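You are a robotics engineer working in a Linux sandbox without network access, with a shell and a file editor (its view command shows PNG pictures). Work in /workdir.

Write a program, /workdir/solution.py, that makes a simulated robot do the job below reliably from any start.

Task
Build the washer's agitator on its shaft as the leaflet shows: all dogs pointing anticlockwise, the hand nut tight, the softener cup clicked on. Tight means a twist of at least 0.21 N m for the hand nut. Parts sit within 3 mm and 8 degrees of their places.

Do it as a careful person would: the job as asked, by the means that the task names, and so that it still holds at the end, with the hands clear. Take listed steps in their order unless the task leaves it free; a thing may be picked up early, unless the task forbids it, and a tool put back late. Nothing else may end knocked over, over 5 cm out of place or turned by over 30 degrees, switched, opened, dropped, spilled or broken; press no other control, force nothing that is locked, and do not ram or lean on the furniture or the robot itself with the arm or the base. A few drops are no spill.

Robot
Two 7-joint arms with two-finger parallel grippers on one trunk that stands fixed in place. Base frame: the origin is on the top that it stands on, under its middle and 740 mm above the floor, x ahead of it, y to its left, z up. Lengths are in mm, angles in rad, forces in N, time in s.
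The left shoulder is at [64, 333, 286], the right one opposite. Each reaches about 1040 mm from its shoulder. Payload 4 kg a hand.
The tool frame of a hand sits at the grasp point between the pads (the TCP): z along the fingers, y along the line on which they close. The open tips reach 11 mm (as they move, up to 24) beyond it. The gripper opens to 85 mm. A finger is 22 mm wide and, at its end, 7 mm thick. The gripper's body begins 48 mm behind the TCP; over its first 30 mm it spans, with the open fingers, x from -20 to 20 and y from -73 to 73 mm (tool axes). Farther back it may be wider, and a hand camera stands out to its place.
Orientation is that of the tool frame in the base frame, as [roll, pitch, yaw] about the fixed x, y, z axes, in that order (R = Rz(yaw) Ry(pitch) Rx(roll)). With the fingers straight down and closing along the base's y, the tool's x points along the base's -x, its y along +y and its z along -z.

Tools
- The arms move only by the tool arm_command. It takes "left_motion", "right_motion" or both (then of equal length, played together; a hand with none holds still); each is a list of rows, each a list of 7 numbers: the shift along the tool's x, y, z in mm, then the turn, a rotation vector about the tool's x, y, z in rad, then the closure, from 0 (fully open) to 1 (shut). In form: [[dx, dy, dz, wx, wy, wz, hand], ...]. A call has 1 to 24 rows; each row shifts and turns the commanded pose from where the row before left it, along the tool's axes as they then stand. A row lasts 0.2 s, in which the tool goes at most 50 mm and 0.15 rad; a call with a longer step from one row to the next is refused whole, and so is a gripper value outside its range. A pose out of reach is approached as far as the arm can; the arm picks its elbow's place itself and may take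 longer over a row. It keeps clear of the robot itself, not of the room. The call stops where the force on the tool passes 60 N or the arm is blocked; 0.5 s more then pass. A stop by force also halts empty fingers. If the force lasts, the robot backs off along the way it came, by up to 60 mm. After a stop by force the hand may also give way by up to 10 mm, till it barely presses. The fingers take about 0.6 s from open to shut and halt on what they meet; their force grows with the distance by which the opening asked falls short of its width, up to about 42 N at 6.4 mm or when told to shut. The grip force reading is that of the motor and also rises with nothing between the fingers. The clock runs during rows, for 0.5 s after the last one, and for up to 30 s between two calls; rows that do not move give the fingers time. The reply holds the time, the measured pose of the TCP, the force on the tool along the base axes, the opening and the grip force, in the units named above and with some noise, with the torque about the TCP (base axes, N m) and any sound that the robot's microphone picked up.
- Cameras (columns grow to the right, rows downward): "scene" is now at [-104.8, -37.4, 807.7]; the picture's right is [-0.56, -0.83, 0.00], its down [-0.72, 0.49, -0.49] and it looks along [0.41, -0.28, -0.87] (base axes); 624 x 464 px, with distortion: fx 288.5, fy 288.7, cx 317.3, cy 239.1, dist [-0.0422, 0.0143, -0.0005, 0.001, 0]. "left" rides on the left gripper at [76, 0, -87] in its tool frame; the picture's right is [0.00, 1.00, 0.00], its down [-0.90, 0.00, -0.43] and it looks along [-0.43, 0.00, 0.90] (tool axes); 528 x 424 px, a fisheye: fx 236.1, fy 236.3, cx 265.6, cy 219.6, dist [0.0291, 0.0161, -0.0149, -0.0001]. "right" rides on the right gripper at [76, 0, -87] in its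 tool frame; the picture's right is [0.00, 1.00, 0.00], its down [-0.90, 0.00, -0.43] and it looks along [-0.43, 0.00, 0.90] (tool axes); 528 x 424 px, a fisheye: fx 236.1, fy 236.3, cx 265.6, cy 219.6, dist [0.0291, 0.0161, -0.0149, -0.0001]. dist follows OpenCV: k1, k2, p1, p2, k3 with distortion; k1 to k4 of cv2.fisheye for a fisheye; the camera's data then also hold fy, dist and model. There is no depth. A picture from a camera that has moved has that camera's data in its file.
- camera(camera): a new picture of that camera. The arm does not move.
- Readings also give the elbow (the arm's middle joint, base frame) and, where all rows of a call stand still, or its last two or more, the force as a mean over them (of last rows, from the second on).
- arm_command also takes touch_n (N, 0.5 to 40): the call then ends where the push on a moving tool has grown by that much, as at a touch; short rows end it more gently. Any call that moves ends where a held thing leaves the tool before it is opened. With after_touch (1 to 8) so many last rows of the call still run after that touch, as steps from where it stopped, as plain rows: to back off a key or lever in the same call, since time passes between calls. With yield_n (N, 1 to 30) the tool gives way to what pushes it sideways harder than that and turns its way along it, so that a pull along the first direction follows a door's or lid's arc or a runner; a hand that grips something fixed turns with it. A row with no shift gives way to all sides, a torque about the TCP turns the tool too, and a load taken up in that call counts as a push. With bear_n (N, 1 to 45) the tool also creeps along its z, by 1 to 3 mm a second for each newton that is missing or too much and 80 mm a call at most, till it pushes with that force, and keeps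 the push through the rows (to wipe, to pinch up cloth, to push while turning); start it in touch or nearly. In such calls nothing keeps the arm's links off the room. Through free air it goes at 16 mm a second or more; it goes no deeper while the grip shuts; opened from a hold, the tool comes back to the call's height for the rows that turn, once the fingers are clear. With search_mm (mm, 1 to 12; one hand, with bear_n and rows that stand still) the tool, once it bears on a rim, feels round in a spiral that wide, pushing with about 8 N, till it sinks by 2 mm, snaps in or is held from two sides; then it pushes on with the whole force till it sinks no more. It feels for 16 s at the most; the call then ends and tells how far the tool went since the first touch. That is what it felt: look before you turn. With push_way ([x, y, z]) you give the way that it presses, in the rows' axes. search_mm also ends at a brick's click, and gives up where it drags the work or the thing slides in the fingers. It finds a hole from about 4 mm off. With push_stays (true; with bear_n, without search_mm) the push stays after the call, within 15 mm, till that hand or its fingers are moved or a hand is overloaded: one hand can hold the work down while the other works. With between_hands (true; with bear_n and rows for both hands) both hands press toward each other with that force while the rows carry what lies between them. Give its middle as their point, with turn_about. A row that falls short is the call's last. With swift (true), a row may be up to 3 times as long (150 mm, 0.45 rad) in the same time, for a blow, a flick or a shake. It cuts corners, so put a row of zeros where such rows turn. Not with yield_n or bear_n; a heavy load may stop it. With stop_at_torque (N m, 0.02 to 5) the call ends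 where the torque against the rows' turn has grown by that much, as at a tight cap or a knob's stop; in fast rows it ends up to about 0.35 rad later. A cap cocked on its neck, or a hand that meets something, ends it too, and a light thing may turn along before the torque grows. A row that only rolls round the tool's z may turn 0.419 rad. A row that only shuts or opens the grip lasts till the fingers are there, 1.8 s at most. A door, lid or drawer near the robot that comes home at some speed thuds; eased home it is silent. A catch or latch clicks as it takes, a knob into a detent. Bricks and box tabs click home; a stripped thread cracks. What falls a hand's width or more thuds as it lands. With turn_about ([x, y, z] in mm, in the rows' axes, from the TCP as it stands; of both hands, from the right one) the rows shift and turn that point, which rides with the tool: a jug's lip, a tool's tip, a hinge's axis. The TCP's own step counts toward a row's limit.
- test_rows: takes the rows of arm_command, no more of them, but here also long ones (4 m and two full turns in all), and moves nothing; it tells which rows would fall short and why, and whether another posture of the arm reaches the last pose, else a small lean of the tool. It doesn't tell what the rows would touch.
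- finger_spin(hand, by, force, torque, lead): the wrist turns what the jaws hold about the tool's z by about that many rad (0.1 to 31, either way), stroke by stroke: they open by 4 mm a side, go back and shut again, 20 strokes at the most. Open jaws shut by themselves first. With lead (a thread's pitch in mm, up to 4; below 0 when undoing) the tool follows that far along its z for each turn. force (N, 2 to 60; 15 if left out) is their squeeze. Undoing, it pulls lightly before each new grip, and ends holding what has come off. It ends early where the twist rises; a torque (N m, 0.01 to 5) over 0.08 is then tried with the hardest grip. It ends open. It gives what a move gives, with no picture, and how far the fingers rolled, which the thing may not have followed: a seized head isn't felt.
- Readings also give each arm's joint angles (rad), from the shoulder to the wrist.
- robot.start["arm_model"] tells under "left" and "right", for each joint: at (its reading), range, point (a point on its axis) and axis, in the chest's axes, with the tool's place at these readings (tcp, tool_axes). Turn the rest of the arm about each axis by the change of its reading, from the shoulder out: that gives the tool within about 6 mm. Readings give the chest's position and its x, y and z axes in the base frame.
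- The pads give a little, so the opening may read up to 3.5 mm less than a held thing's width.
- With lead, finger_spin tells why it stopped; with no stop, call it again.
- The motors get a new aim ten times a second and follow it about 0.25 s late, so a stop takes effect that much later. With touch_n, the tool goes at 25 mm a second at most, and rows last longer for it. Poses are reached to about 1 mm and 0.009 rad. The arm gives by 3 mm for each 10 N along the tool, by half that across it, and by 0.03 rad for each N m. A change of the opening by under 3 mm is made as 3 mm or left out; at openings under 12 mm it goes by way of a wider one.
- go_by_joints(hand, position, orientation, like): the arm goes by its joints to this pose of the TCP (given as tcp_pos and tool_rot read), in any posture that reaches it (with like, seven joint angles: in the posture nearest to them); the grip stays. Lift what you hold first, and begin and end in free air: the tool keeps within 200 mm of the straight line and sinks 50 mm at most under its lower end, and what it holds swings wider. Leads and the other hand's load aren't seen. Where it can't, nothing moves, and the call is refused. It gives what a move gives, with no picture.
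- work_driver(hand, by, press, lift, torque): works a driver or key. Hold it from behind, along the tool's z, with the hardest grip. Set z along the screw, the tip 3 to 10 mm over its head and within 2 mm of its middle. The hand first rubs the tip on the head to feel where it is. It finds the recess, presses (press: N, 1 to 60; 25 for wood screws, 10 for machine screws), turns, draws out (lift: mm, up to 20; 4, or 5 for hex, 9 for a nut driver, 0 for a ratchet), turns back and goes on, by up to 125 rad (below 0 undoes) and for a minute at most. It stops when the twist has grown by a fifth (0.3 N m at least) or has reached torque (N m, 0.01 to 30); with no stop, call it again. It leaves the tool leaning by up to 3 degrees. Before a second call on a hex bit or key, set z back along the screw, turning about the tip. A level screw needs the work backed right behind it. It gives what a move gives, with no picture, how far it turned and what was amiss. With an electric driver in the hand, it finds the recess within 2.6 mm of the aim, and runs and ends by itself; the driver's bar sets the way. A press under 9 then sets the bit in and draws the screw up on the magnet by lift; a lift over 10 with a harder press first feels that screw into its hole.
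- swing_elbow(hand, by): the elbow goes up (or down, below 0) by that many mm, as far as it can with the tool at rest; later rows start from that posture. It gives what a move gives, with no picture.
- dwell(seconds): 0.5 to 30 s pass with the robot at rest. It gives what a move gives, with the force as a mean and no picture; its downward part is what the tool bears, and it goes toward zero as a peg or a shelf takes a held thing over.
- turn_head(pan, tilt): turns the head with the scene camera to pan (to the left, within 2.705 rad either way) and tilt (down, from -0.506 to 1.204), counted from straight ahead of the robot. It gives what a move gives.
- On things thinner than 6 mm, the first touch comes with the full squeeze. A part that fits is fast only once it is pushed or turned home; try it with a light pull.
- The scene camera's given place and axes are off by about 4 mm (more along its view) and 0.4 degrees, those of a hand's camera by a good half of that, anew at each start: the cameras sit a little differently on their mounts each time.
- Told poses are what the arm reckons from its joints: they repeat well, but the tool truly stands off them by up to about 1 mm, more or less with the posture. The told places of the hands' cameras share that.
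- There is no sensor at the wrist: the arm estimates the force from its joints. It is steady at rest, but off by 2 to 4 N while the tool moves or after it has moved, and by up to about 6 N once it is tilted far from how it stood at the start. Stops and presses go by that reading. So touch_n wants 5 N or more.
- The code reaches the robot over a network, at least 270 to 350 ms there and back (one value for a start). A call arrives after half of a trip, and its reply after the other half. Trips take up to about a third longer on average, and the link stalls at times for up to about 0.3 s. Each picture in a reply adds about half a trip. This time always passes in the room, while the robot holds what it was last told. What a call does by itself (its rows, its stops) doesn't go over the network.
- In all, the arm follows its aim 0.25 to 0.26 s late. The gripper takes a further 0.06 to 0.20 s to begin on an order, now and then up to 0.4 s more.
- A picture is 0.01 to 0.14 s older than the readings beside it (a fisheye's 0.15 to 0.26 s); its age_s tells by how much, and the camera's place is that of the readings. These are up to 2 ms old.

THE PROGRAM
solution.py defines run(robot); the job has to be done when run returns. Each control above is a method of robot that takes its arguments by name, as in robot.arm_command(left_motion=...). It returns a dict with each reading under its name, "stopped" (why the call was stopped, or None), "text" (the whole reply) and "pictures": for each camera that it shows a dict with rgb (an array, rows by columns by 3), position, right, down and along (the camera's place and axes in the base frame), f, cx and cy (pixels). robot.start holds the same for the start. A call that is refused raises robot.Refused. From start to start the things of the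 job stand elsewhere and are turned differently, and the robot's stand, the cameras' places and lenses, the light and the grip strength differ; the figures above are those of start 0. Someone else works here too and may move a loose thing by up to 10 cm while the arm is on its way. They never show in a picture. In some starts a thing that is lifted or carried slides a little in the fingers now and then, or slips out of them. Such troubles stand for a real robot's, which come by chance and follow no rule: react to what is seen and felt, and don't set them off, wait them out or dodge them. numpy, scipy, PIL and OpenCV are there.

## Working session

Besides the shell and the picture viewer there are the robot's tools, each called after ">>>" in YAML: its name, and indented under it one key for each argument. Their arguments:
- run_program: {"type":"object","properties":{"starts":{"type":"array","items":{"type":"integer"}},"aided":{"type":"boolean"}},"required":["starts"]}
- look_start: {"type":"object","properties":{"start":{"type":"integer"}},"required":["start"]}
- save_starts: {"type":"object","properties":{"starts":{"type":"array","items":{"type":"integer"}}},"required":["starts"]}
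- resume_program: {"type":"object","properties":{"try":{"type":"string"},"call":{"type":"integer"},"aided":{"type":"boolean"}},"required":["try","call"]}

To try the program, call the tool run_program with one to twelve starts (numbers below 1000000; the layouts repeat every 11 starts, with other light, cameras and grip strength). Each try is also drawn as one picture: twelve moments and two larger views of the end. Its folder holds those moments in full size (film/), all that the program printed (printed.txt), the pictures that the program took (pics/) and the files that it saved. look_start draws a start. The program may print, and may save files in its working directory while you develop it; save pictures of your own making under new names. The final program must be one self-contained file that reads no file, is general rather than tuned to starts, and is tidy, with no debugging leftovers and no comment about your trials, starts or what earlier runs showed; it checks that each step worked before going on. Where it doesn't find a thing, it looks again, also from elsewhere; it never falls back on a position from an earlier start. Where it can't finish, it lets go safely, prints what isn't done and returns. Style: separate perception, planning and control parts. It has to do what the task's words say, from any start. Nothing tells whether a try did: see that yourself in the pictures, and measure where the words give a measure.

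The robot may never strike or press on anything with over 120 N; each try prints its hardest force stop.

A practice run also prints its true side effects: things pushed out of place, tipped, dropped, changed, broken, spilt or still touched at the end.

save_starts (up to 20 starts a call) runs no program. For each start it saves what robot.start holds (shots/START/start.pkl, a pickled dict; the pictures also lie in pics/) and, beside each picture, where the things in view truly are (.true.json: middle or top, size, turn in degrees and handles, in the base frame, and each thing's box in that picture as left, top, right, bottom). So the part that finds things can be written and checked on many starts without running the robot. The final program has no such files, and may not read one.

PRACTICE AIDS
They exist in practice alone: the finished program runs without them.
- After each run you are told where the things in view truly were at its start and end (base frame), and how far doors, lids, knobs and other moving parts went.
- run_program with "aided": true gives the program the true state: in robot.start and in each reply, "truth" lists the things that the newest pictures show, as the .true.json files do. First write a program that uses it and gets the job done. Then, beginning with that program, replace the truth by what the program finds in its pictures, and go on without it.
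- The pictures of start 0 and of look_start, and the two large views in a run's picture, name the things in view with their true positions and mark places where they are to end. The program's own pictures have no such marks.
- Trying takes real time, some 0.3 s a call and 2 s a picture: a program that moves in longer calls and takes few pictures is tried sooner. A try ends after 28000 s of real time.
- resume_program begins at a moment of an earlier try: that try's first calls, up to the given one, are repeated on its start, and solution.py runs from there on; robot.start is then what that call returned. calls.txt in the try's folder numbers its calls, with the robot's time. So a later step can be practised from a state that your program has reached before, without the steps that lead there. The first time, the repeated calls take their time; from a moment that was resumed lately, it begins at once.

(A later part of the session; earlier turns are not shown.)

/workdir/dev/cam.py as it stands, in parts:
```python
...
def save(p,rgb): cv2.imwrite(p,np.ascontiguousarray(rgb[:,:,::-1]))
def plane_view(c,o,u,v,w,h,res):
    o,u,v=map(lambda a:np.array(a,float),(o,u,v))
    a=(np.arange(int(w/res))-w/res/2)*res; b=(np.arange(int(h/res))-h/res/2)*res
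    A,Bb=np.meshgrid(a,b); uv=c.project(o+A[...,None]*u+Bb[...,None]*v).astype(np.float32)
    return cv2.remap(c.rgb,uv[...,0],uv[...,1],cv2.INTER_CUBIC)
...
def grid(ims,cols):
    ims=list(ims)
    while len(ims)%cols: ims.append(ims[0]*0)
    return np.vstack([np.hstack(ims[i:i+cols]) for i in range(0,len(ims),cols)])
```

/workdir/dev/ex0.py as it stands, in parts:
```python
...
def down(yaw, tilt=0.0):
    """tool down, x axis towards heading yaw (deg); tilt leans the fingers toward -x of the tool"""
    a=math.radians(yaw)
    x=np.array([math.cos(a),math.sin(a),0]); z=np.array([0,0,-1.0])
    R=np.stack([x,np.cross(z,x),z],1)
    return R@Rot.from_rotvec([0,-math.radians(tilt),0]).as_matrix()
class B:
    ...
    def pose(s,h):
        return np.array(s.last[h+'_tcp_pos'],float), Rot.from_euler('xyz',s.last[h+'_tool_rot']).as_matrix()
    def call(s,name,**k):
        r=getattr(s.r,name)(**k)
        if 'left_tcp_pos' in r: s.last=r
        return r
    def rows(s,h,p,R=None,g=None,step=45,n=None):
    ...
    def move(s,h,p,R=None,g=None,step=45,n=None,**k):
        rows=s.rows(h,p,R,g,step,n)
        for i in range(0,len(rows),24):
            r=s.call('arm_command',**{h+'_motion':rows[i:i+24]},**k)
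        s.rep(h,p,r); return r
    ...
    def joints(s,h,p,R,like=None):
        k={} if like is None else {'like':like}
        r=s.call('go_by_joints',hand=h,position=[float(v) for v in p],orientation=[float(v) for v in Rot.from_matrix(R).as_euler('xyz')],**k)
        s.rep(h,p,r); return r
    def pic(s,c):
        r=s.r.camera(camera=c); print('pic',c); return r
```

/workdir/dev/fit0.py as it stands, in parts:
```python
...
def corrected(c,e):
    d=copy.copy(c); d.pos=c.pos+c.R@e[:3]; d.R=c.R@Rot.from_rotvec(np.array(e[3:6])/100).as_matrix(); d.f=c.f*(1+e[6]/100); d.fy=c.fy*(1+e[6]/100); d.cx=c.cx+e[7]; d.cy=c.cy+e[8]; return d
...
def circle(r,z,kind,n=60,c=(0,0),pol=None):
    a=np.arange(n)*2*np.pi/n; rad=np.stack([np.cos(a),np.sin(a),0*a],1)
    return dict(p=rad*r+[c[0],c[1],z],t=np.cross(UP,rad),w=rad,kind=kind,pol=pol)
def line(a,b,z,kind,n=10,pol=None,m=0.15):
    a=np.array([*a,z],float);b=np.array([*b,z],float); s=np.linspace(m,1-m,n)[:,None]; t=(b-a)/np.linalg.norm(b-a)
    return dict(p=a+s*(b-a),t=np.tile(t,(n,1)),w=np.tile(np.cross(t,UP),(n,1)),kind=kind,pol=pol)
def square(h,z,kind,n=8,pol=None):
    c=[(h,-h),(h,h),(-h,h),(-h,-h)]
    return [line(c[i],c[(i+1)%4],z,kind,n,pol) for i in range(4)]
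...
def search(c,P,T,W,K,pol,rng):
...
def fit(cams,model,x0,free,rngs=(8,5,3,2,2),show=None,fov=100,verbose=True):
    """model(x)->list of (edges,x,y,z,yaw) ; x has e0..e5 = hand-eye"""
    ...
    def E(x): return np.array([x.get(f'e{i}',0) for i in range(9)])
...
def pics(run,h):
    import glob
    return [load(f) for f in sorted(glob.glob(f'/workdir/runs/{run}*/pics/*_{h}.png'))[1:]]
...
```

```bash
cd /workdir/dev; cat > m2.py <<'EOF'
from fit0 import *
import re
G=(-.5,1,-.5)
def ret(x): return [([circle(x['R'],x['h'],'far',pol=G),circle(x['R'],x['h2'],'near',pol=G),circle(x['rh'],x['H'],'all',24,pol=DARK)],x['x'],x['y'],x['z'],0)]
x={'x': 379.58, 'y': -551.95,'z':0, 'R': 37.88, 'h': 3.68, 'h2': 3.14, 'rh': 4.24,'H':16, 'e0': 0.99, 'e1': 0.14, 'e2': 0.9, 'e3': 0.34, 'e4': 0.2, 'e5': 0.4}
L=open('../runs/008_start0/printed.txt').read().split('\n')
Q={h:[re.search(r'at (.*?\]).* q (.*?\])',L[i-1]).groups() for i,l in enumerate(L) if l=='pic '+h] for h in ('left','right')}
for c,q in zip(pics('008','right'),Q['right']):
    y=fit([c],ret,x,['x','y','z'],(3,2),verbose=False); print(np.round([y[k]-x[k] for k in 'xyz'],2),q)
TAN=(.7,0,-.7)
def cam(x): return [([circle(x['R'],x['h'],'far',pol=TAN),circle(x['R'],x['h2'],'near',pol=TAN),circle(x['rb'],x['H'],'all',30),*square(x['s'],x['H'],'all',pol=DARK)],x['x'],x['y'],x['z'],x['yaw'])]
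x={'x': 320.79, 'y': -44.77,'z':0,'H':24.5, 'yaw': 96.67, 'R': 41.67, 'h': 5.94, 'h2': 4.23, 'rb': 12.08, 's': 6.16, 'e0': 1.11, 'e1': 1.89, 'e2': 6.11, 'e3': -0.2, 'e4': 0.75, 'e5': -0.28}
for c,q in zip(pics('008','left')+pics('004','left')[6:9],Q['left']+[0]*3):
    y=fit([c],cam,x,['x','y','z','yaw'],(3,2),verbose=False); print(np.round([y[k]-x[k] for k in ['x','y','z','yaw']],2),q)
EOF
python3 m2.py
```

```text
[0.01 0.11 0.35] ('[379.3, -550.6, 58.8]', '[-0.59, 0.574, 0.024, 2.033, -0.024, 0.538, 0.026]')
[-0.25 -0.07  0.37] ('[377.8, -551.5, 60.6]', '[-0.14, 0.639, 0.668, 2.063, -0.656, 0.648, -1.716]')
[-0.13 -0.07  0.1 ] ('[378.1, -551.0, 60.7]', '[-0.433, 0.574, 0.246, 2.04, -0.253, 0.557, -0.536]')
[-0.11  0.32 -0.08] ('[378.3, -551.8, 59.7]', '[-0.742, 0.586, -0.18, 2.025, 0.192, 0.552, 0.599]')
[0.63 0.79 0.05] ('[377.7, -550.5, 59.4]', '[-1.044, 0.67, -0.621, 2.028, 0.651, 0.642, 1.733]')
[ 0.58  0.22 -0.28] ('[389.8, -620.4, 59.5]', '[-1.152, 0.761, -0.646, 1.838, 0.627, 0.766, 1.915]')
[ 0.07 -0.15  0.2 ] ('[447.2, -538.2, 59.2]', '[-0.042, 0.73, 0.682, 1.876, -0.639, 0.771, -1.887]')
[-0.56 -0.28 -0.62] ('[378.4, -550.5, 181.2]', '[0.033, 0.422, 0.876, 1.916, -0.389, 0.979, -1.939]')
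[-0.1  -0.05 -0.26] ('[377.8, -551.4, 179.1]', '[-0.246, 0.356, 0.476, 1.908, -0.195, 0.927, -0.579]')
[-0.2   0.05 -0.4 ] ('[378.0, -551.6, 180.1]', '[-0.527, 0.339, 0.115, 1.894, -0.054, 0.915, 0.845]')
[ 0.26 -0.06 -0.73] ('[377.6, -551.6, 180.4]', '[-0.792, 0.349, -0.236, 1.89, 0.099, 0.911, 2.251]')
[ 0.47 -0.49 -0.84] ('[390.5, -619.8, 179.9]', '[-0.873, 0.454, -0.213, 1.723, 0.112, 0.976, 2.368]')
[-0.41 -0.23 -0.47] ('[309.0, -562.4, 180.2]', '[-0.642, 0.241, 0.129, 2.039, -0.033, 0.862, 0.962]')
[ 0.14 -0.12 -0.1 ] ('[366.1, -482.4, 180.1]', '[-0.18, 0.25, 0.347, 2.04, -0.108, 0.869, -0.808]')
[ 0.05 -0.46 -0.42] ('[447.1, -539.3, 179.5]', '[-0.026, 0.501, 0.693, 1.744, -0.367, 1.031, -2.114]')
[ 0.13 -0.28  0.26 -0.5 ] ('[321.7, -44.6, 109.3]', '[0.948, 0.583, -0.017, 1.756, 0.016, 0.805, -0.012]')
[ 0.15 -0.11  0.12 -0.09] ('[321.7, -44.6, 110.2]', '[0.538, 0.682, -0.654, 1.745, 0.515, 0.888, 1.901]')
[0.02 0.11 0.13 0.06] ('[320.5, -46.2, 109.7]', '[0.819, 0.597, -0.209, 1.747, 0.157, 0.815, 0.642]')
[ 0.15 -0.08  0.25 -0.48] ('[321.6, -44.6, 110.5]', '[1.101, 0.581, 0.208, 1.763, -0.15, 0.813, -0.651]')
[ 0.03  0.02 -0.    0.12] ('[320.2, -44.9, 109.9]', '[1.382, 0.639, 0.641, 1.78, -0.478, 0.88, -1.925]')
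[ 0.28 -0.    0.39 -0.65] ('[309.1, -113.7, 109.5]', '[1.436, 0.735, 0.628, 1.585, -0.489, 0.983, -2.053]')
[-0.01 -0.06 -0.15  0.68] ('[252.0, -32.6, 111.1]', '[1.22, 0.499, 0.194, 1.922, -0.14, 0.735, -0.763]')
[0.05 0.06 0.02 0.02] ('[332.9, 24.0, 109.1]', '[0.677, 0.517, -0.227, 1.915, 0.169, 0.724, 0.744]')
[-0.16 -0.21 -0.24  0.27] ('[391.3, -57.0, 110.5]', '[0.496, 0.771, -0.623, 1.548, 0.508, 0.99, 2.04]')
[-0.   -0.14 -0.07 -0.39] ('[320.2, -44.5, 179.5]', '[0.508, 0.581, -0.705, 1.655, 0.419, 1.063, 1.977]')
[-0.28 -0.01 -0.09  0.73] ('[321.0, -45.4, 179.8]', '[0.775, 0.499, -0.278, 1.655, 0.155, 1.014, 0.644]')
[ 0.01  0.06  0.16 -0.02] ('[321.4, -45.4, 179.5]', '[1.023, 0.473, 0.096, 1.674, -0.056, 0.993, -0.731]')
[-0.06  0.28 -0.11  0.25] ('[321.3, -45.2, 179.8]', '[1.304, 0.503, 0.506, 1.682, -0.274, 1.026, -2.107]')
[-0.08  0.25 -0.32 -0.16] ('[308.3, -114.2, 179.5]', '[1.349, 0.613, 0.482, 1.485, -0.3, 1.122, -2.204]')
[-0.29  0.18 -0.22  0.33] ('[252.7, -32.6, 179.9]', '[1.147, 0.382, 0.087, 1.824, -0.037, 0.937, -0.873]')
[-0.09  0.09 -0.17 -0.17] ('[333.0, 24.0, 179.7]', '[0.663, 0.396, -0.237, 1.82, 0.112, 0.937, 0.798]')
[-0.    0.05 -0.13  0.55] ('[390.5, -57.2, 179.9]', '[0.515, 0.667, -0.595, 1.456, 0.387, 1.143, 2.14]')
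[ 0.26 -0.44  0.01  1.77] 0
[0.92 0.12 0.18 1.1 ] 0
[ 0.09 -0.15 -0.1  -0.48] 0
```

```bash
cd /workdir/dev; cat > m3.py <<'EOF'
from fit0 import *
ER={'e0': 0.99, 'e1': 0.14, 'e2': 0.9, 'e3': 0.34, 'e4': 0.2, 'e5': 0.4}
EL={'e0': 1.3, 'e1': 1.7, 'e2': 6.0, 'e3': -0.3, 'e4': 0.65, 'e5': -0.28}
R=pics('004','right'); L=pics('004','left'); L7=pics('007','left'); L8=pics('008','left'); R8=pics('008','right')
def cc(c,E): return corrected(c,np.array([E.get(f'e{i}',0) for i in range(9)]))
def oview(c,P,yaw,half,n=600,step=5):
    a=math.radians(yaw); im=plane_view(c,P,(math.cos(a),math.sin(a),0),(math.sin(a),-math.cos(a),0),2*half,2*half,2*half/n); im=cv2.resize(im,(n,n))
    for x in range(-int(half//step)*step,int(half),step):
        for y in range(-int(half//step)*step,int(half),step):
            cv2.circle(im,(int(n/2+x*n/2/half),int(n/2-y*n/2/half)),1,(0,255,255) if x and y else (255,0,0),-1)
    return im
if __name__=='__main__':
    ims=[oview(cc(L[9],EL),(416,-110,18),-92,20),oview(cc(R[9],ER),(386,-222,18),-106,20),oview(cc(L[6],EL),(320.8,-44.8,22),96.7,45),
     oview(cc(L[6],EL),(320.8,-44.8,12),96.7,45),oview(cc(R[1],ER),(172,-613,165),70,30),oview(cc(R[0],ER),(172,-613,3),70,120,step=20)]
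    save('../tmp/a.png',grid(ims,3))
EOF
python3 m3.py
```

```text
(no output)
```

View /workdir/tmp/a.png

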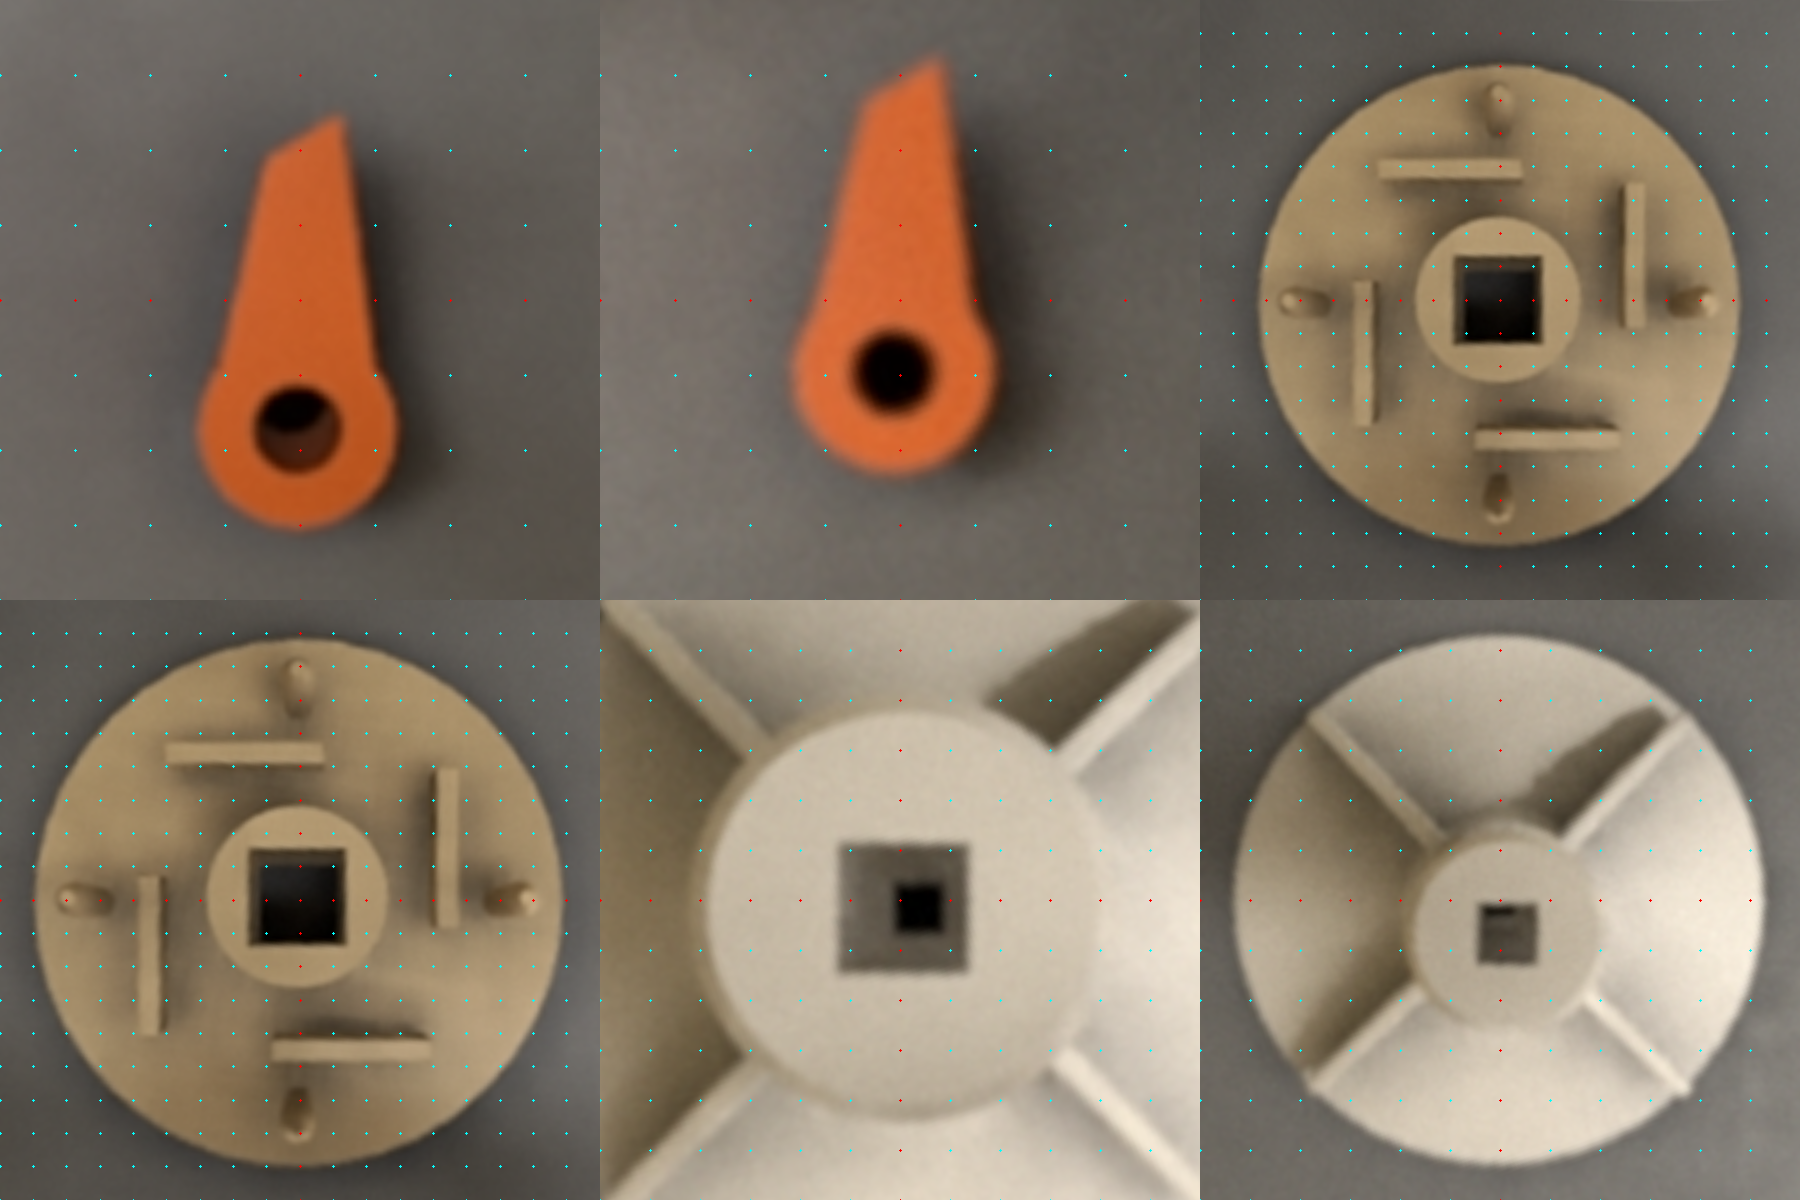

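```bash
cd /workdir/dev; cat > m4.py <<'EOF'
from m3 import *
OR=(.8,-.1,-.6)
def dog(x):
    h=circle(x['R'],18,'all',24,pol=OR); k=h['p'][:,1]<3.2
    for a in 'ptw': h[a]=h[a][k]
    return [([h,circle(x['r'],18,'all',16,pol=DARK),line((x['a'],4),(x['b'],x['c']),18,'all',pol=OR),line((x['b'],x['c']),(x['d'],x['e']),18,'all',5,pol=OR,m=.25),line((x['d'],x['e']),(x['f'],4),18,'all',pol=OR)],x['x'],x['y'],0,x['yaw'])]
d=dict(R=6.6,r=2.9,a=5.3,b=3,c=21,d=-2,e=18.2,f=-5.3)
fit([L[9]],dog,dict(x=407.3,y=-109.5,yaw=-92,**d,**EL),['x','y',*d],(4,2,2))
fit([R[9]],dog,dict(x=381,y=-220,yaw=-106,**d,**ER),['x','y',*d],(4,2,2))
def ring(x): return [([circle(x['R'],8,'far',pol=DARK),circle(x['R'],0,'near',pol=DARK),circle(x['r'],8,'near',pol=LUM)],x['x'],x['y'],0,0)]
fit(R[5:7],ring,dict(x=324,y=-410,R=29,r=22.5,**ER),['x','y','R','r'],(4,2,2))
def nut(x): return [([circle(x['R'],17,'far',pol=DARK),circle(x['R'],0,'near',pol=DARK),circle(x['r'],17,'all',20,pol=DARK)],x['x'],x['y'],0,0)]
fit(R[7:9],nut,dict(x=402,y=-277,R=16,r=4.2,**ER),['x','y','R','r'],(4,2,2))
G=(-.5,1,-.5)
def ret(x): return [([circle(x['R'],x['h'],'far',pol=G),circle(x['R'],x['h2'],'near',pol=G),circle(x['rh'],16,'all',24,pol=DARK),circle(x['rb'],16,'all',24)],x['x'],x['y'],0,0)]
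fit(R[3:5],ret,dict(x=379.5,y=-552,R=38,h=4,h2=3,rh=4.2,rb=12,**ER),['x','y','R','rh','rb'],(4,2,2))
def aug(x): return [([circle(x['R'],94,'far',pol=LUM),circle(x['r'],94,'all'),circle(x['rb'],x['zb'],'all',40,pol=DARK),circle(x['r'],x['zb'],'all',40,pol=DARK)],x['x'],x['y'],0,0)]
x=fit(L[3:6],aug,dict(x=165,y=-35,R=47,r=43,rb=22.5,zb=10,**EL),['x','y','R','r','rb','zb'],(6,4,2,2),show='../tmp/a.png')
B=(-.7,0,.7)
def cup(x): return [([circle(x['R'],x['h'],'far',pol=B),circle(x['r'],x['h'],'all',pol=DARK),circle(x['rk'],97,'far',40),circle(x['R'],0,'near',pol=B)],x['x'],x['y'],0,0)]
x=fit(L[10:12],cup,dict(x=417,y=99,R=51,r=48,rk=16,h=85,**EL),['x','y','R','r','rk','h'],(6,4,2,2),show='../tmp/b.png')
def base(x): return [([circle(x['R'],x['h'],'all',pol=LUM),*square(x['s'],165,'all',pol=DARK)],x['x'],x['y'],0,x['yaw'])]
x=fit(R[0:2],base,dict(x=172,y=-613,R=104,s=6.5,h=4,yaw=70,**ER),['x','y','R','h','s','yaw'],(6,4,2,2))
BL=(-.7,0,.7)
def plate(x): return [(square(x['s'],x['h'],'far',20,pol=BL)+square(x['s'],0,'near',20,pol=BL),x['x'],x['y'],0,x['yaw'])]
x=fit(L8+L[:2],plate,dict(x=206,y=-246,s=125,h=10,yaw=0,**EL),['x','y','h','s','yaw'],(6,4,2,2))
def shaft(x): return [(square(x['s'],x['h'],'far',8,pol=(.7,0,-.7))+[circle(x['r'],x['H'],'far',24,pol=(.7,0,-.7))],x['x'],x['y'],0,x['yaw'])]
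x=fit(L[:2],shaft,dict(x=204,y=-248.5,s=6,h=192,r=3.8,H=230,yaw=0,**EL),['x','y','h','s','yaw','r','H'],(10,6,4,2,2),show='../tmp/c.png')
ims=[cv2.imread(f'../tmp/{n}.png') for n in 'abc']
cv2.imwrite('../tmp/a.png',np.vstack([np.hstack([ims[0],ims[0][:,:450]*0]),np.hstack(ims[1:])]))
EOF
python3 m4.py
```

```text
{'x': 407.39, 'y': -109.53, 'R': 6.54, 'r': 2.9, 'a': 5.27, 'b': 2.92, 'c': 21.16, 'd': -2.17, 'e': 17.99, 'f': -5.28}
 med res [0.09]Traceback (most recent call last):
  File "/workdir/dev/m4.py", line 9, in <module>
    fit([R[9]],dog,dict(x=381,y=-220,yaw=-106,**d,**ER),['x','y',*d],(4,2,2))
    ~~~^^^^^^^^^^^^^^^^^^^^^^^^^^^^^^^^^^^^^^^^^^^^^^^^^^^^^^^^^^^^^^^^^^^^^^
  File "/workdir/dev/fit0.py", line 54, in fit
    s=least_squares(res,[x[k] for k in free],loss='cauchy',f_scale=max(.3,rng/6)); x.update(zip(free,s.x))
    return func(*args, **kwargs)
    result = trf(vector_fun.fun, vector_fun.jac, x0, f0, J0, lb, ub, ftol, xtol,
                 gtol, max_nfev, x_scale, loss_function, tr_solver,
                 tr_options.copy(), verbose, callback=callback_wrapped)
    return trf_no_bounds(
        fun, jac, x0, f0, J0, ftol, xtol, gtol, max_nfev, x_scale,
        loss_function, tr_solver, tr_options, verbose, callback=callback)
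    f_new = fun(x_new)
    self._update_fun()
    ~~~~~~~~~~~~~~~~^^
    self.f = self.fun_wrapped(xp_copy(self.x))
             ~~~~~~~~~~~~~~~~^^^^^^^^^^^^^^^^^
    return np.atleast_1d(self.fun(x))
                         ~~~~~~~~^^^
    return self.f(x, *self.args, **self.kwargs)
           ~~~~~~^^^^^^^^^^^^^^^^^^^^^^^^^^^^^^
  File "/workdir/dev/fit0.py", line 51, in res
    out=[((corrected(c,E(y)).project(P[ok])-q[ok])*n[ok]).sum(1) for c,(ok,q,n,b) in zip(cams,obs)]
                                     ~^^^^
IndexError: boolean index did not match indexed array along axis 0; size of axis is 58 but size of corresponding boolean axis is 56
```

View /workdir/tmp/a.png

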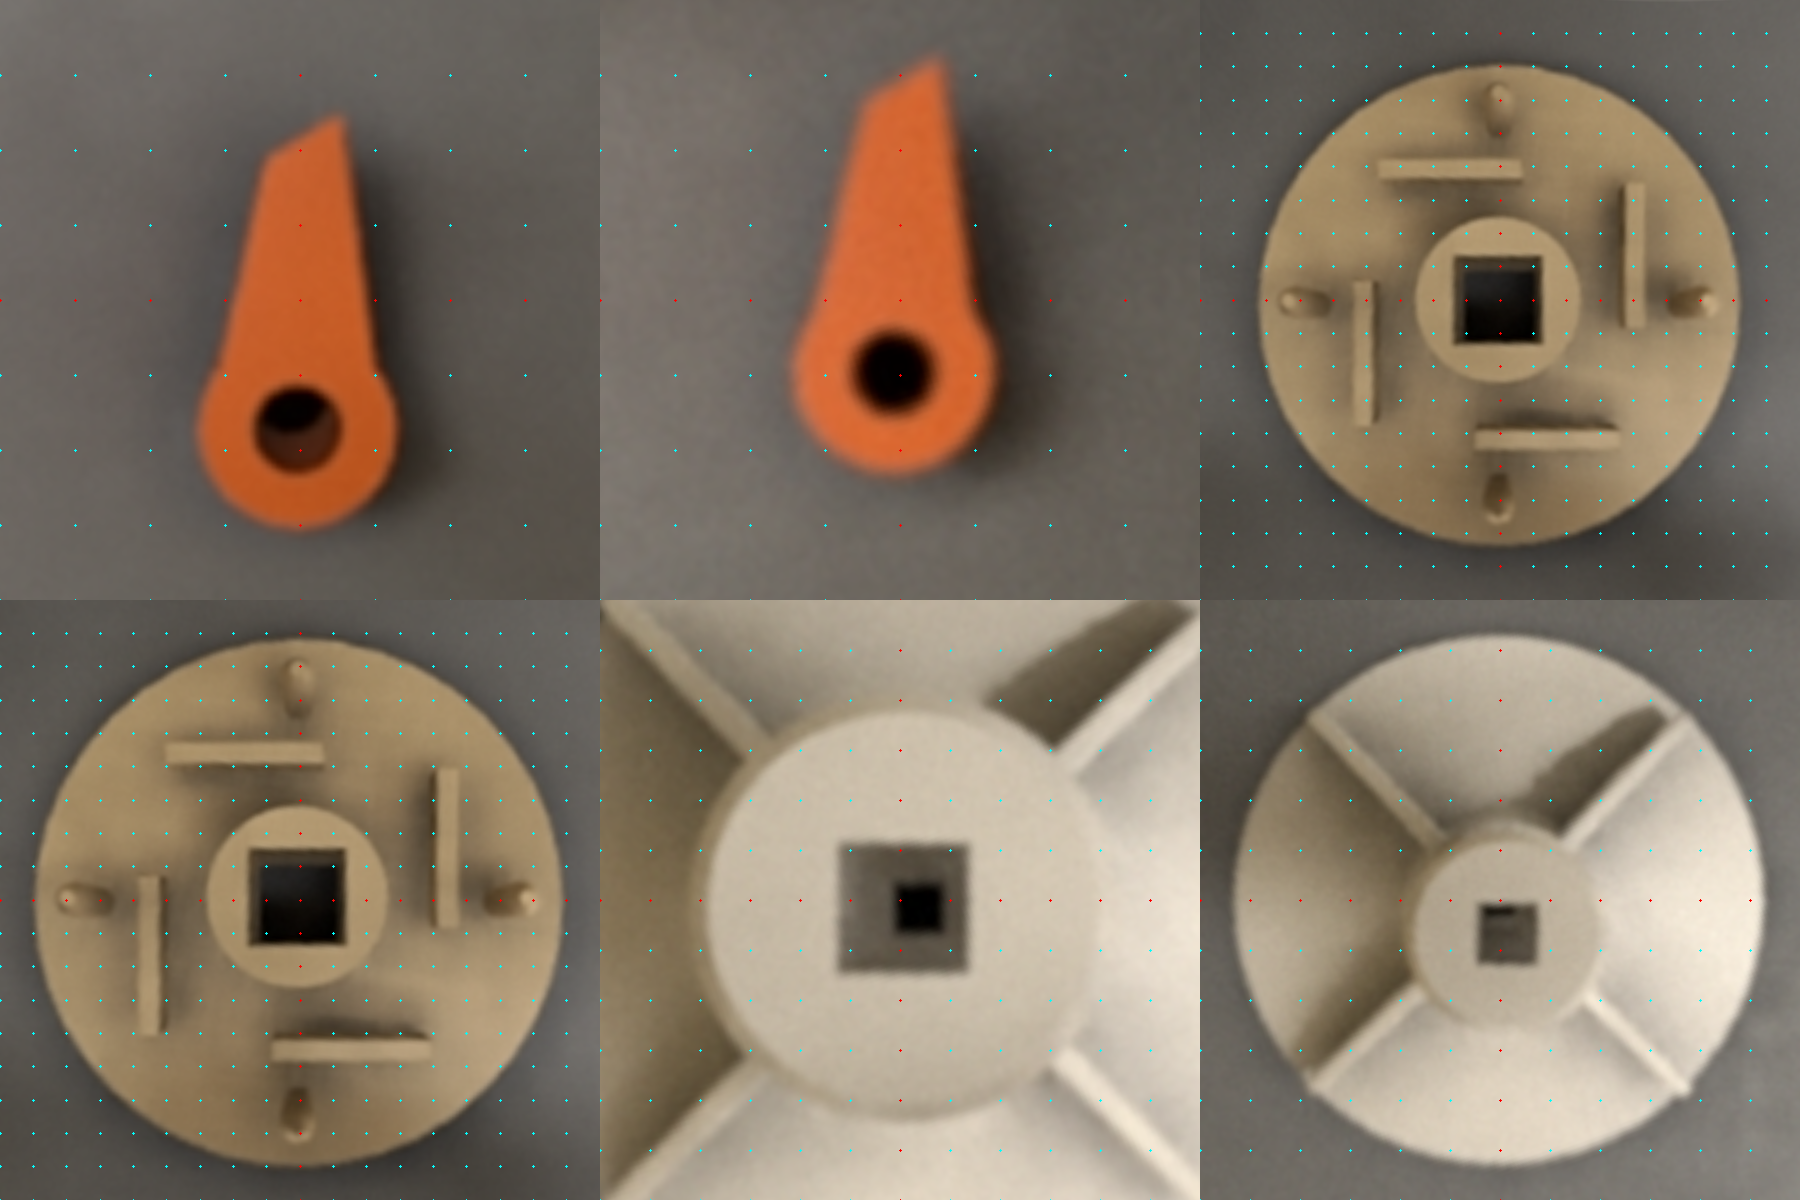

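```bash
cd /workdir/dev; sed -i "s/k=h\['p'\]\[:,1\]<3.2/k=h['w'][:,1]<.45/" m4.py; python3 m4.py && python3 -c "
import cv2; i=cv2.imread('../tmp/a.png'); cv2.imwrite('../tmp/a.png',cv2.resize(i,None,fx=.75,fy=.75,interpolation=cv2.INTER_AREA))"
```

```text
{'x': 407.39, 'y': -109.53, 'R': 6.54, 'r': 2.9, 'a': 5.27, 'b': 2.92, 'c': 21.16, 'd': -2.17, 'e': 17.99, 'f': -5.28}
 med res [0.09]
{'x': 381.5, 'y': -220.25, 'R': 6.59, 'r': 2.64, 'a': 5.48, 'b': 3.08, 'c': 21.08, 'd': -2.03, 'e': 17.95, 'f': -5.21}
 med res [0.08]
{'x': 324.49, 'y': -410.3, 'R': 29.07, 'r': 22.76}
 med res [0.28, 0.49]
{'x': 402.59, 'y': -276.72, 'R': 16.05, 'r': 4.48}
 med res [0.2, 0.51]
{'x': 379.49, 'y': -552.14, 'R': 37.85, 'rh': 4.48, 'rb': 11.81}
 med res [0.24, 0.25]
{'x': 163.9, 'y': -34.91, 'R': 46.57, 'r': 42.78, 'rb': 22.11, 'zb': 12.38}
 med res [0.23, 0.22, 0.31]
{'x': 415.88, 'y': 99.43, 'R': 50.99, 'r': 47.75, 'rk': 15.98, 'h': 77.54}
 med res [0.11, 0.23]
{'x': 172.48, 'y': -613.2, 'R': 107.48, 'h': -1.82, 's': 6.25, 'yaw': 69.25}
 med res [0.23, 0.23]
{'x': 200.22, 'y': -249.38, 'h': 12.11, 's': 123.79, 'yaw': 0.06}
 med res [0.39, 0.21, 0.89, 0.31, 0.15, 0.71, 0.59, 0.24, 0.52, 0.3, 0.74, 0.35, 0.25, 0.29, 0.42, 0.74, 0.66, 0.4, 0.34]
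{'x': 198.02, 'y': -249.74, 'h': 189.78, 's': 6.45, 'yaw': 0.82, 'r': 5.72, 'H': 207.54}
 med res [0.25, 0.1]
```

View /workdir/tmp/a.png

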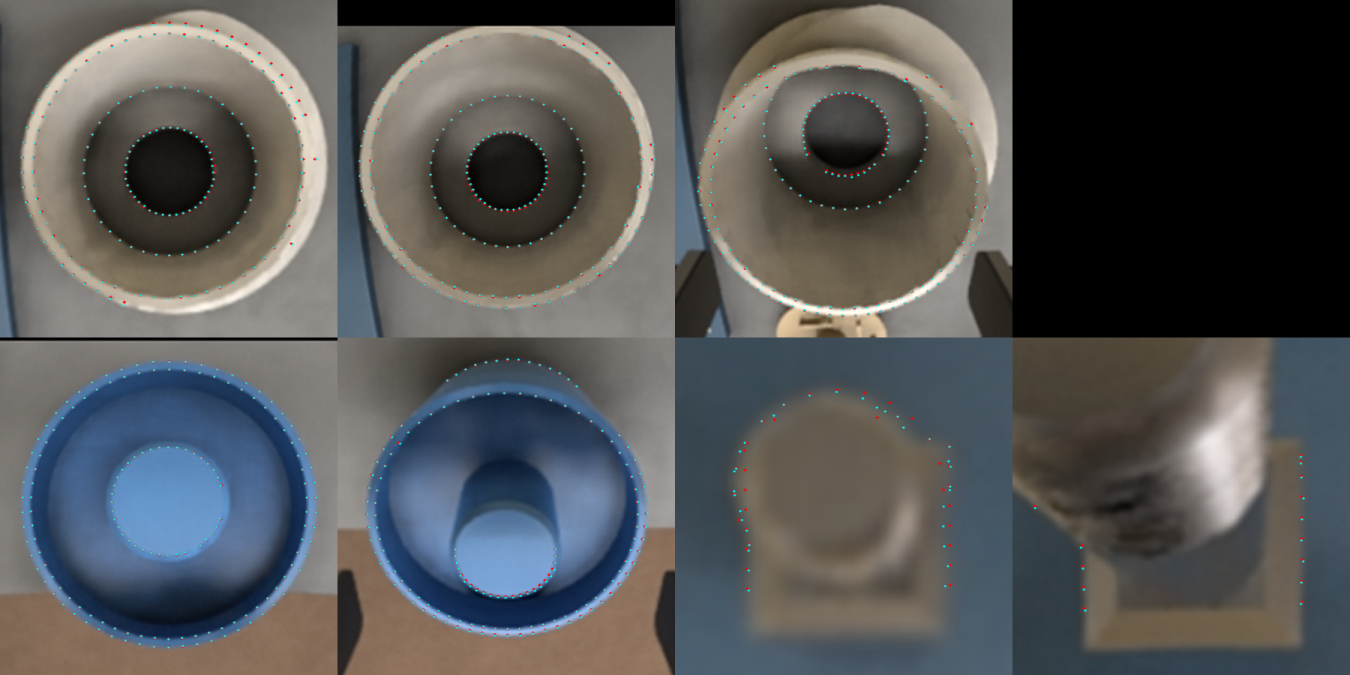

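```bash
cd /workdir; cat dev/ex0.py > solution.py; cat >> solution.py <<'EOF'
def run(robot):
    b=B(robot)
    def steps(h,n,row,k=1,**kw):
        p0=b.pose(h)[0]; out=[]
        for i in range(n):
            r=b.call('arm_command',**{h+'_motion':[row]*k},**kw); out.append(np.round(b.pose(h)[0]-p0,1).tolist()+[round(v,3) for v in r[h+'_tool_rot']])
        print(h,row,k,kw); [print('    ',o) for o in out]
    b.joints('left',[450,350,400],down(0),[0,0.3,0,1.2,0,1.6,0])
    h='right'
    b.joints(h,[260,-215,380],down(30),[0.5,-0.2,0,1.8,0,1.5,0]); b.pic(h)
    for y in (-40,30,100):
        a=math.radians(y)
        b.move(h,[200-76*math.cos(a)*(y!=30),-249-76*math.sin(a)*(y!=30),260],down(y)); b.call('dwell',seconds=.5); b.pic(h)
    b.move(h,[200,-249,260],down(100)); b.call('dwell',seconds=.5); b.pic(h)
    b.move(h,[200,-249,260],down(-40)); b.call('dwell',seconds=.5); b.pic(h)
    b.move(h,[200,-249,320],down(30))
    steps(h,12,[0,0,1,0,0,0,0]); steps(h,6,[0,0,1,0,0,0,0],4); steps(h,6,[0,0,4,0,0,0,0],1,touch_n=8)
    for z in (200,170,150,130):
        print(z,robot.test_rows(right_motion=b.rows(h,[200,-249,z]))['text'])
    for y in (-170,-120,-90,-60,120,150,180):
        print(y,robot.test_rows(right_motion=b.rows(h,[200,-249,200],down(y),n=8))['text'])
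    b.move(h,[260,-215,380],down(30))
    b.move(h,[250,0,300],down(0)); b.pic(h)
    b.move(h,[200,-100,300],down(-45,20)); b.pic(h)
    b.move(h,[300,-300,380],down(0))
    b.move(h,[340,-610,400],down(-45))
    h='left'
    b.move(h,[300,-150,330],down(-60))
    for y in (-130,-60,10):
        a=math.radians(y)
        b.move(h,[200-76*math.cos(a)*(y!=10),-249-76*math.sin(a)*(y!=10),260],down(y)); b.call('dwell',seconds=.5); b.pic(h)
    b.move(h,[200,-249,320],down(0))
    steps(h,12,[0,0,1,0,0,0,0]); steps(h,6,[0,0,1,0,0,0,0],4); steps(h,6,[0,0,4,0,0,0,0],1,touch_n=8)
    r=b.call('arm_command',left_motion=[[0,0,4,0,0,0,0]]*24,touch_n=6); print(r['text'])
    b.move(h,[200,-249,320],down(0))
EOF
```

```text
(no output)
```

>>> run_program:
  starts: [0]

```text
start 0: the program ran to its end; ended at 143 s after 98 calls; force stops 0; side effects: none; picture: runs/009_start0/film.png
truly, at the start (base frame, mm): vaned base middle [171.0, -612.0, 83.0], turned 70.0 degrees; thrust ring middle [323.0, -409.0, 4.0], turned 33.0 degrees; spiral auger middle [165.0, -35.0, 47.0], turned 94.0 degrees; drive cam middle [321.0, -45.0, 12.0], turned 97.0 degrees; agitator dog middle [68.0, 118.0, 9.0], turned 15.0 degrees; agitator dog middle [386.0, -222.0, 9.0], turned -106.0 degrees; agitator dog middle [311.0, 223.0, 9.0], turned 51.0 degrees; agitator dog middle [416.0, -110.0, 9.0], turned -92.0 degrees; dog retainer middle [378.0, -551.0, 8.0], turned -159.0 degrees; hand nut middle [401.0, -276.0, 9.0], turned -53.0 degrees; softener cup middle [417.0, 99.0, 48.0], turned 148.0 degrees
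truly, at the end (base frame, mm): vaned base middle [171.0, -612.0, 83.0], turned 70.0 degrees; thrust ring middle [323.0, -409.0, 4.0], turned 33.0 degrees; spiral auger middle [165.0, -35.0, 47.0], turned 94.0 degrees; drive cam middle [321.0, -45.0, 12.0], turned 97.0 degrees; agitator dog middle [68.0, 118.0, 9.0], turned 15.0 degrees; agitator dog middle [386.0, -222.0, 9.0], turned -106.0 degrees; agitator dog middle [311.0, 223.0, 9.0], turned 51.0 degrees; agitator dog middle [416.0, -110.0, 9.0], turned -92.0 degrees; dog retainer middle [378.0, -551.0, 8.0], turned -159.0 degrees; hand nut middle [401.0, -276.0, 9.0], turned -53.0 degrees; softener cup middle [417.0, 99.0, 48.0], turned 148.0 degrees
04, 0.915, 0.136, 1.489, -1.585] None [] t 103.3
pic left
left to [ 200 -249  320] at [199.0, -248.3, 320.2] [3.142, -0.002, 0.0] F [-1.0, -0.6, -0.4] w 85.3 q [1.253, 0.749, -0.232, 0.728, 0.161, 1.677, -1.408] None [] t 106.6
left [0, 0, 1, 0, 0, 0, 0] 1 {}
     [0.5, -0.5, -1.8, 3.142, -0.002, 0.0]
     [0.7, -0.1, -2.3, 3.142, -0.002, 0.0]
     [0.5, -0.4, -3.3, 3.142, -0.002, 0.0]
     [0.7, -0.5, -4.8, 3.142, -0.002, 0.0]
     [-0.1, -1.4, -5.3, 3.142, -0.002, 0.0]
     [-0.1, -1.1, -6.8, 3.142, -0.002, 0.0]
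     [0.0, -1.1, -7.6, 3.142, -0.002, 0.0]
     [0.0, -1.1, -8.6, 3.142, -0.002, 0.0]
     [0.2, -1.0, -9.4, 3.142, -0.002, 0.0]
     [0.0, -1.1, -10.9, 3.142, -0.002, 0.0]
     [0.2, -1.3, -11.9, 3.142, -0.002, 0.0]
     [-0.2, -0.9, -12.6, 3.142, -0.002, 0.0]
left [0, 0, 1, 0, 0, 0, 0] 4 {}
     [-0.1, -0.4, -3.6, 3.142, -0.002, 0.0]
     [0.0, -0.3, -8.0, 3.142, -0.002, 0.0]
     [0.7, -0.3, -11.7, 3.142, -0.002, 0.0]
     [0.7, -0.3, -16.1, 3.142, -0.002, 0.0]
     [0.5, -0.6, -20.0, 3.142, -0.002, 0.0]
     [0.2, -0.7, -23.5, 3.142, -0.002, 0.0]
left [0, 0, 4, 0, 0, 0, 0] 1 {'touch_n': 8}
     [0.5, 0.6, -4.7, 3.142, -0.002, 0.0]
     [0.2, 0.4, -8.6, 3.142, -0.002, 0.0]
     [-0.1, 0.2, -12.5, 3.142, -0.002, 0.0]
     [0.7, 1.1, -16.6, 3.142, -0.002, 0.0]
     [0.4, 1.1, -21.0, 3.142, -0.002, 0.0]
     [0.5, 0.7, -24.6, 3.142, -0.002, 0.0]
t: 141.6
left_tcp_pos: [199.7, -249.1, 182.5]
left_tool_rot: [3.136, -0.003, 0.0]
left_contact_force: [0.9, 0.5, 1.3]
left_moment: [-0.03, 0.12, 0.04]
left_grip_width: 85.3
left_grasp_force: 0.2
left_joint angles: [1.215, 0.792, -0.253, 1.094, 0.19, 1.271, -1.452]
left_elbow: [168.8, 51.9, 582.1]
right_tcp_pos: [341.1, -608.2, 399.8]
right_tool_rot: [3.136, -0.004, -0.787]
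right_contact_force: [0.2, 0.9, 0.3]
right_moment: [-0.32, 0.05, 0.04]
right_grip_width: 85.3
right_grasp_force: 0.0
right_joint angles: [-0.063, 0.248, 0.969, 1.37, -0.199, 1.625, 0.218]
right_elbow: [167.8, -344.9, 692.1]
left joints allow a turn about the tool's z of: [4.887, -2.094]
chest position: [0.0, -0.1, 285.8]
chest axes: [[1.0, 0.0, 0.0], [0.0, 1.0, 0.0], [0.0, 0.0, 1.0]]
head pan, tilt: [-0.595, 1.056]
stopped in row 22 (left hand): the force on the tool changed by as much as was asked; the commanded pose now lies on the row's line, as far along as the tool got
left to [ 200 -249  320] at [199.6, -249.3, 320.4] [3.14, -0.004, 0.0] F [0.2, -0.2, -1.7] w 85.3 q [1.25, 0.75, -0.244, 0.724, 0.169, 1.679, -1.41] None [] t 143.2
```

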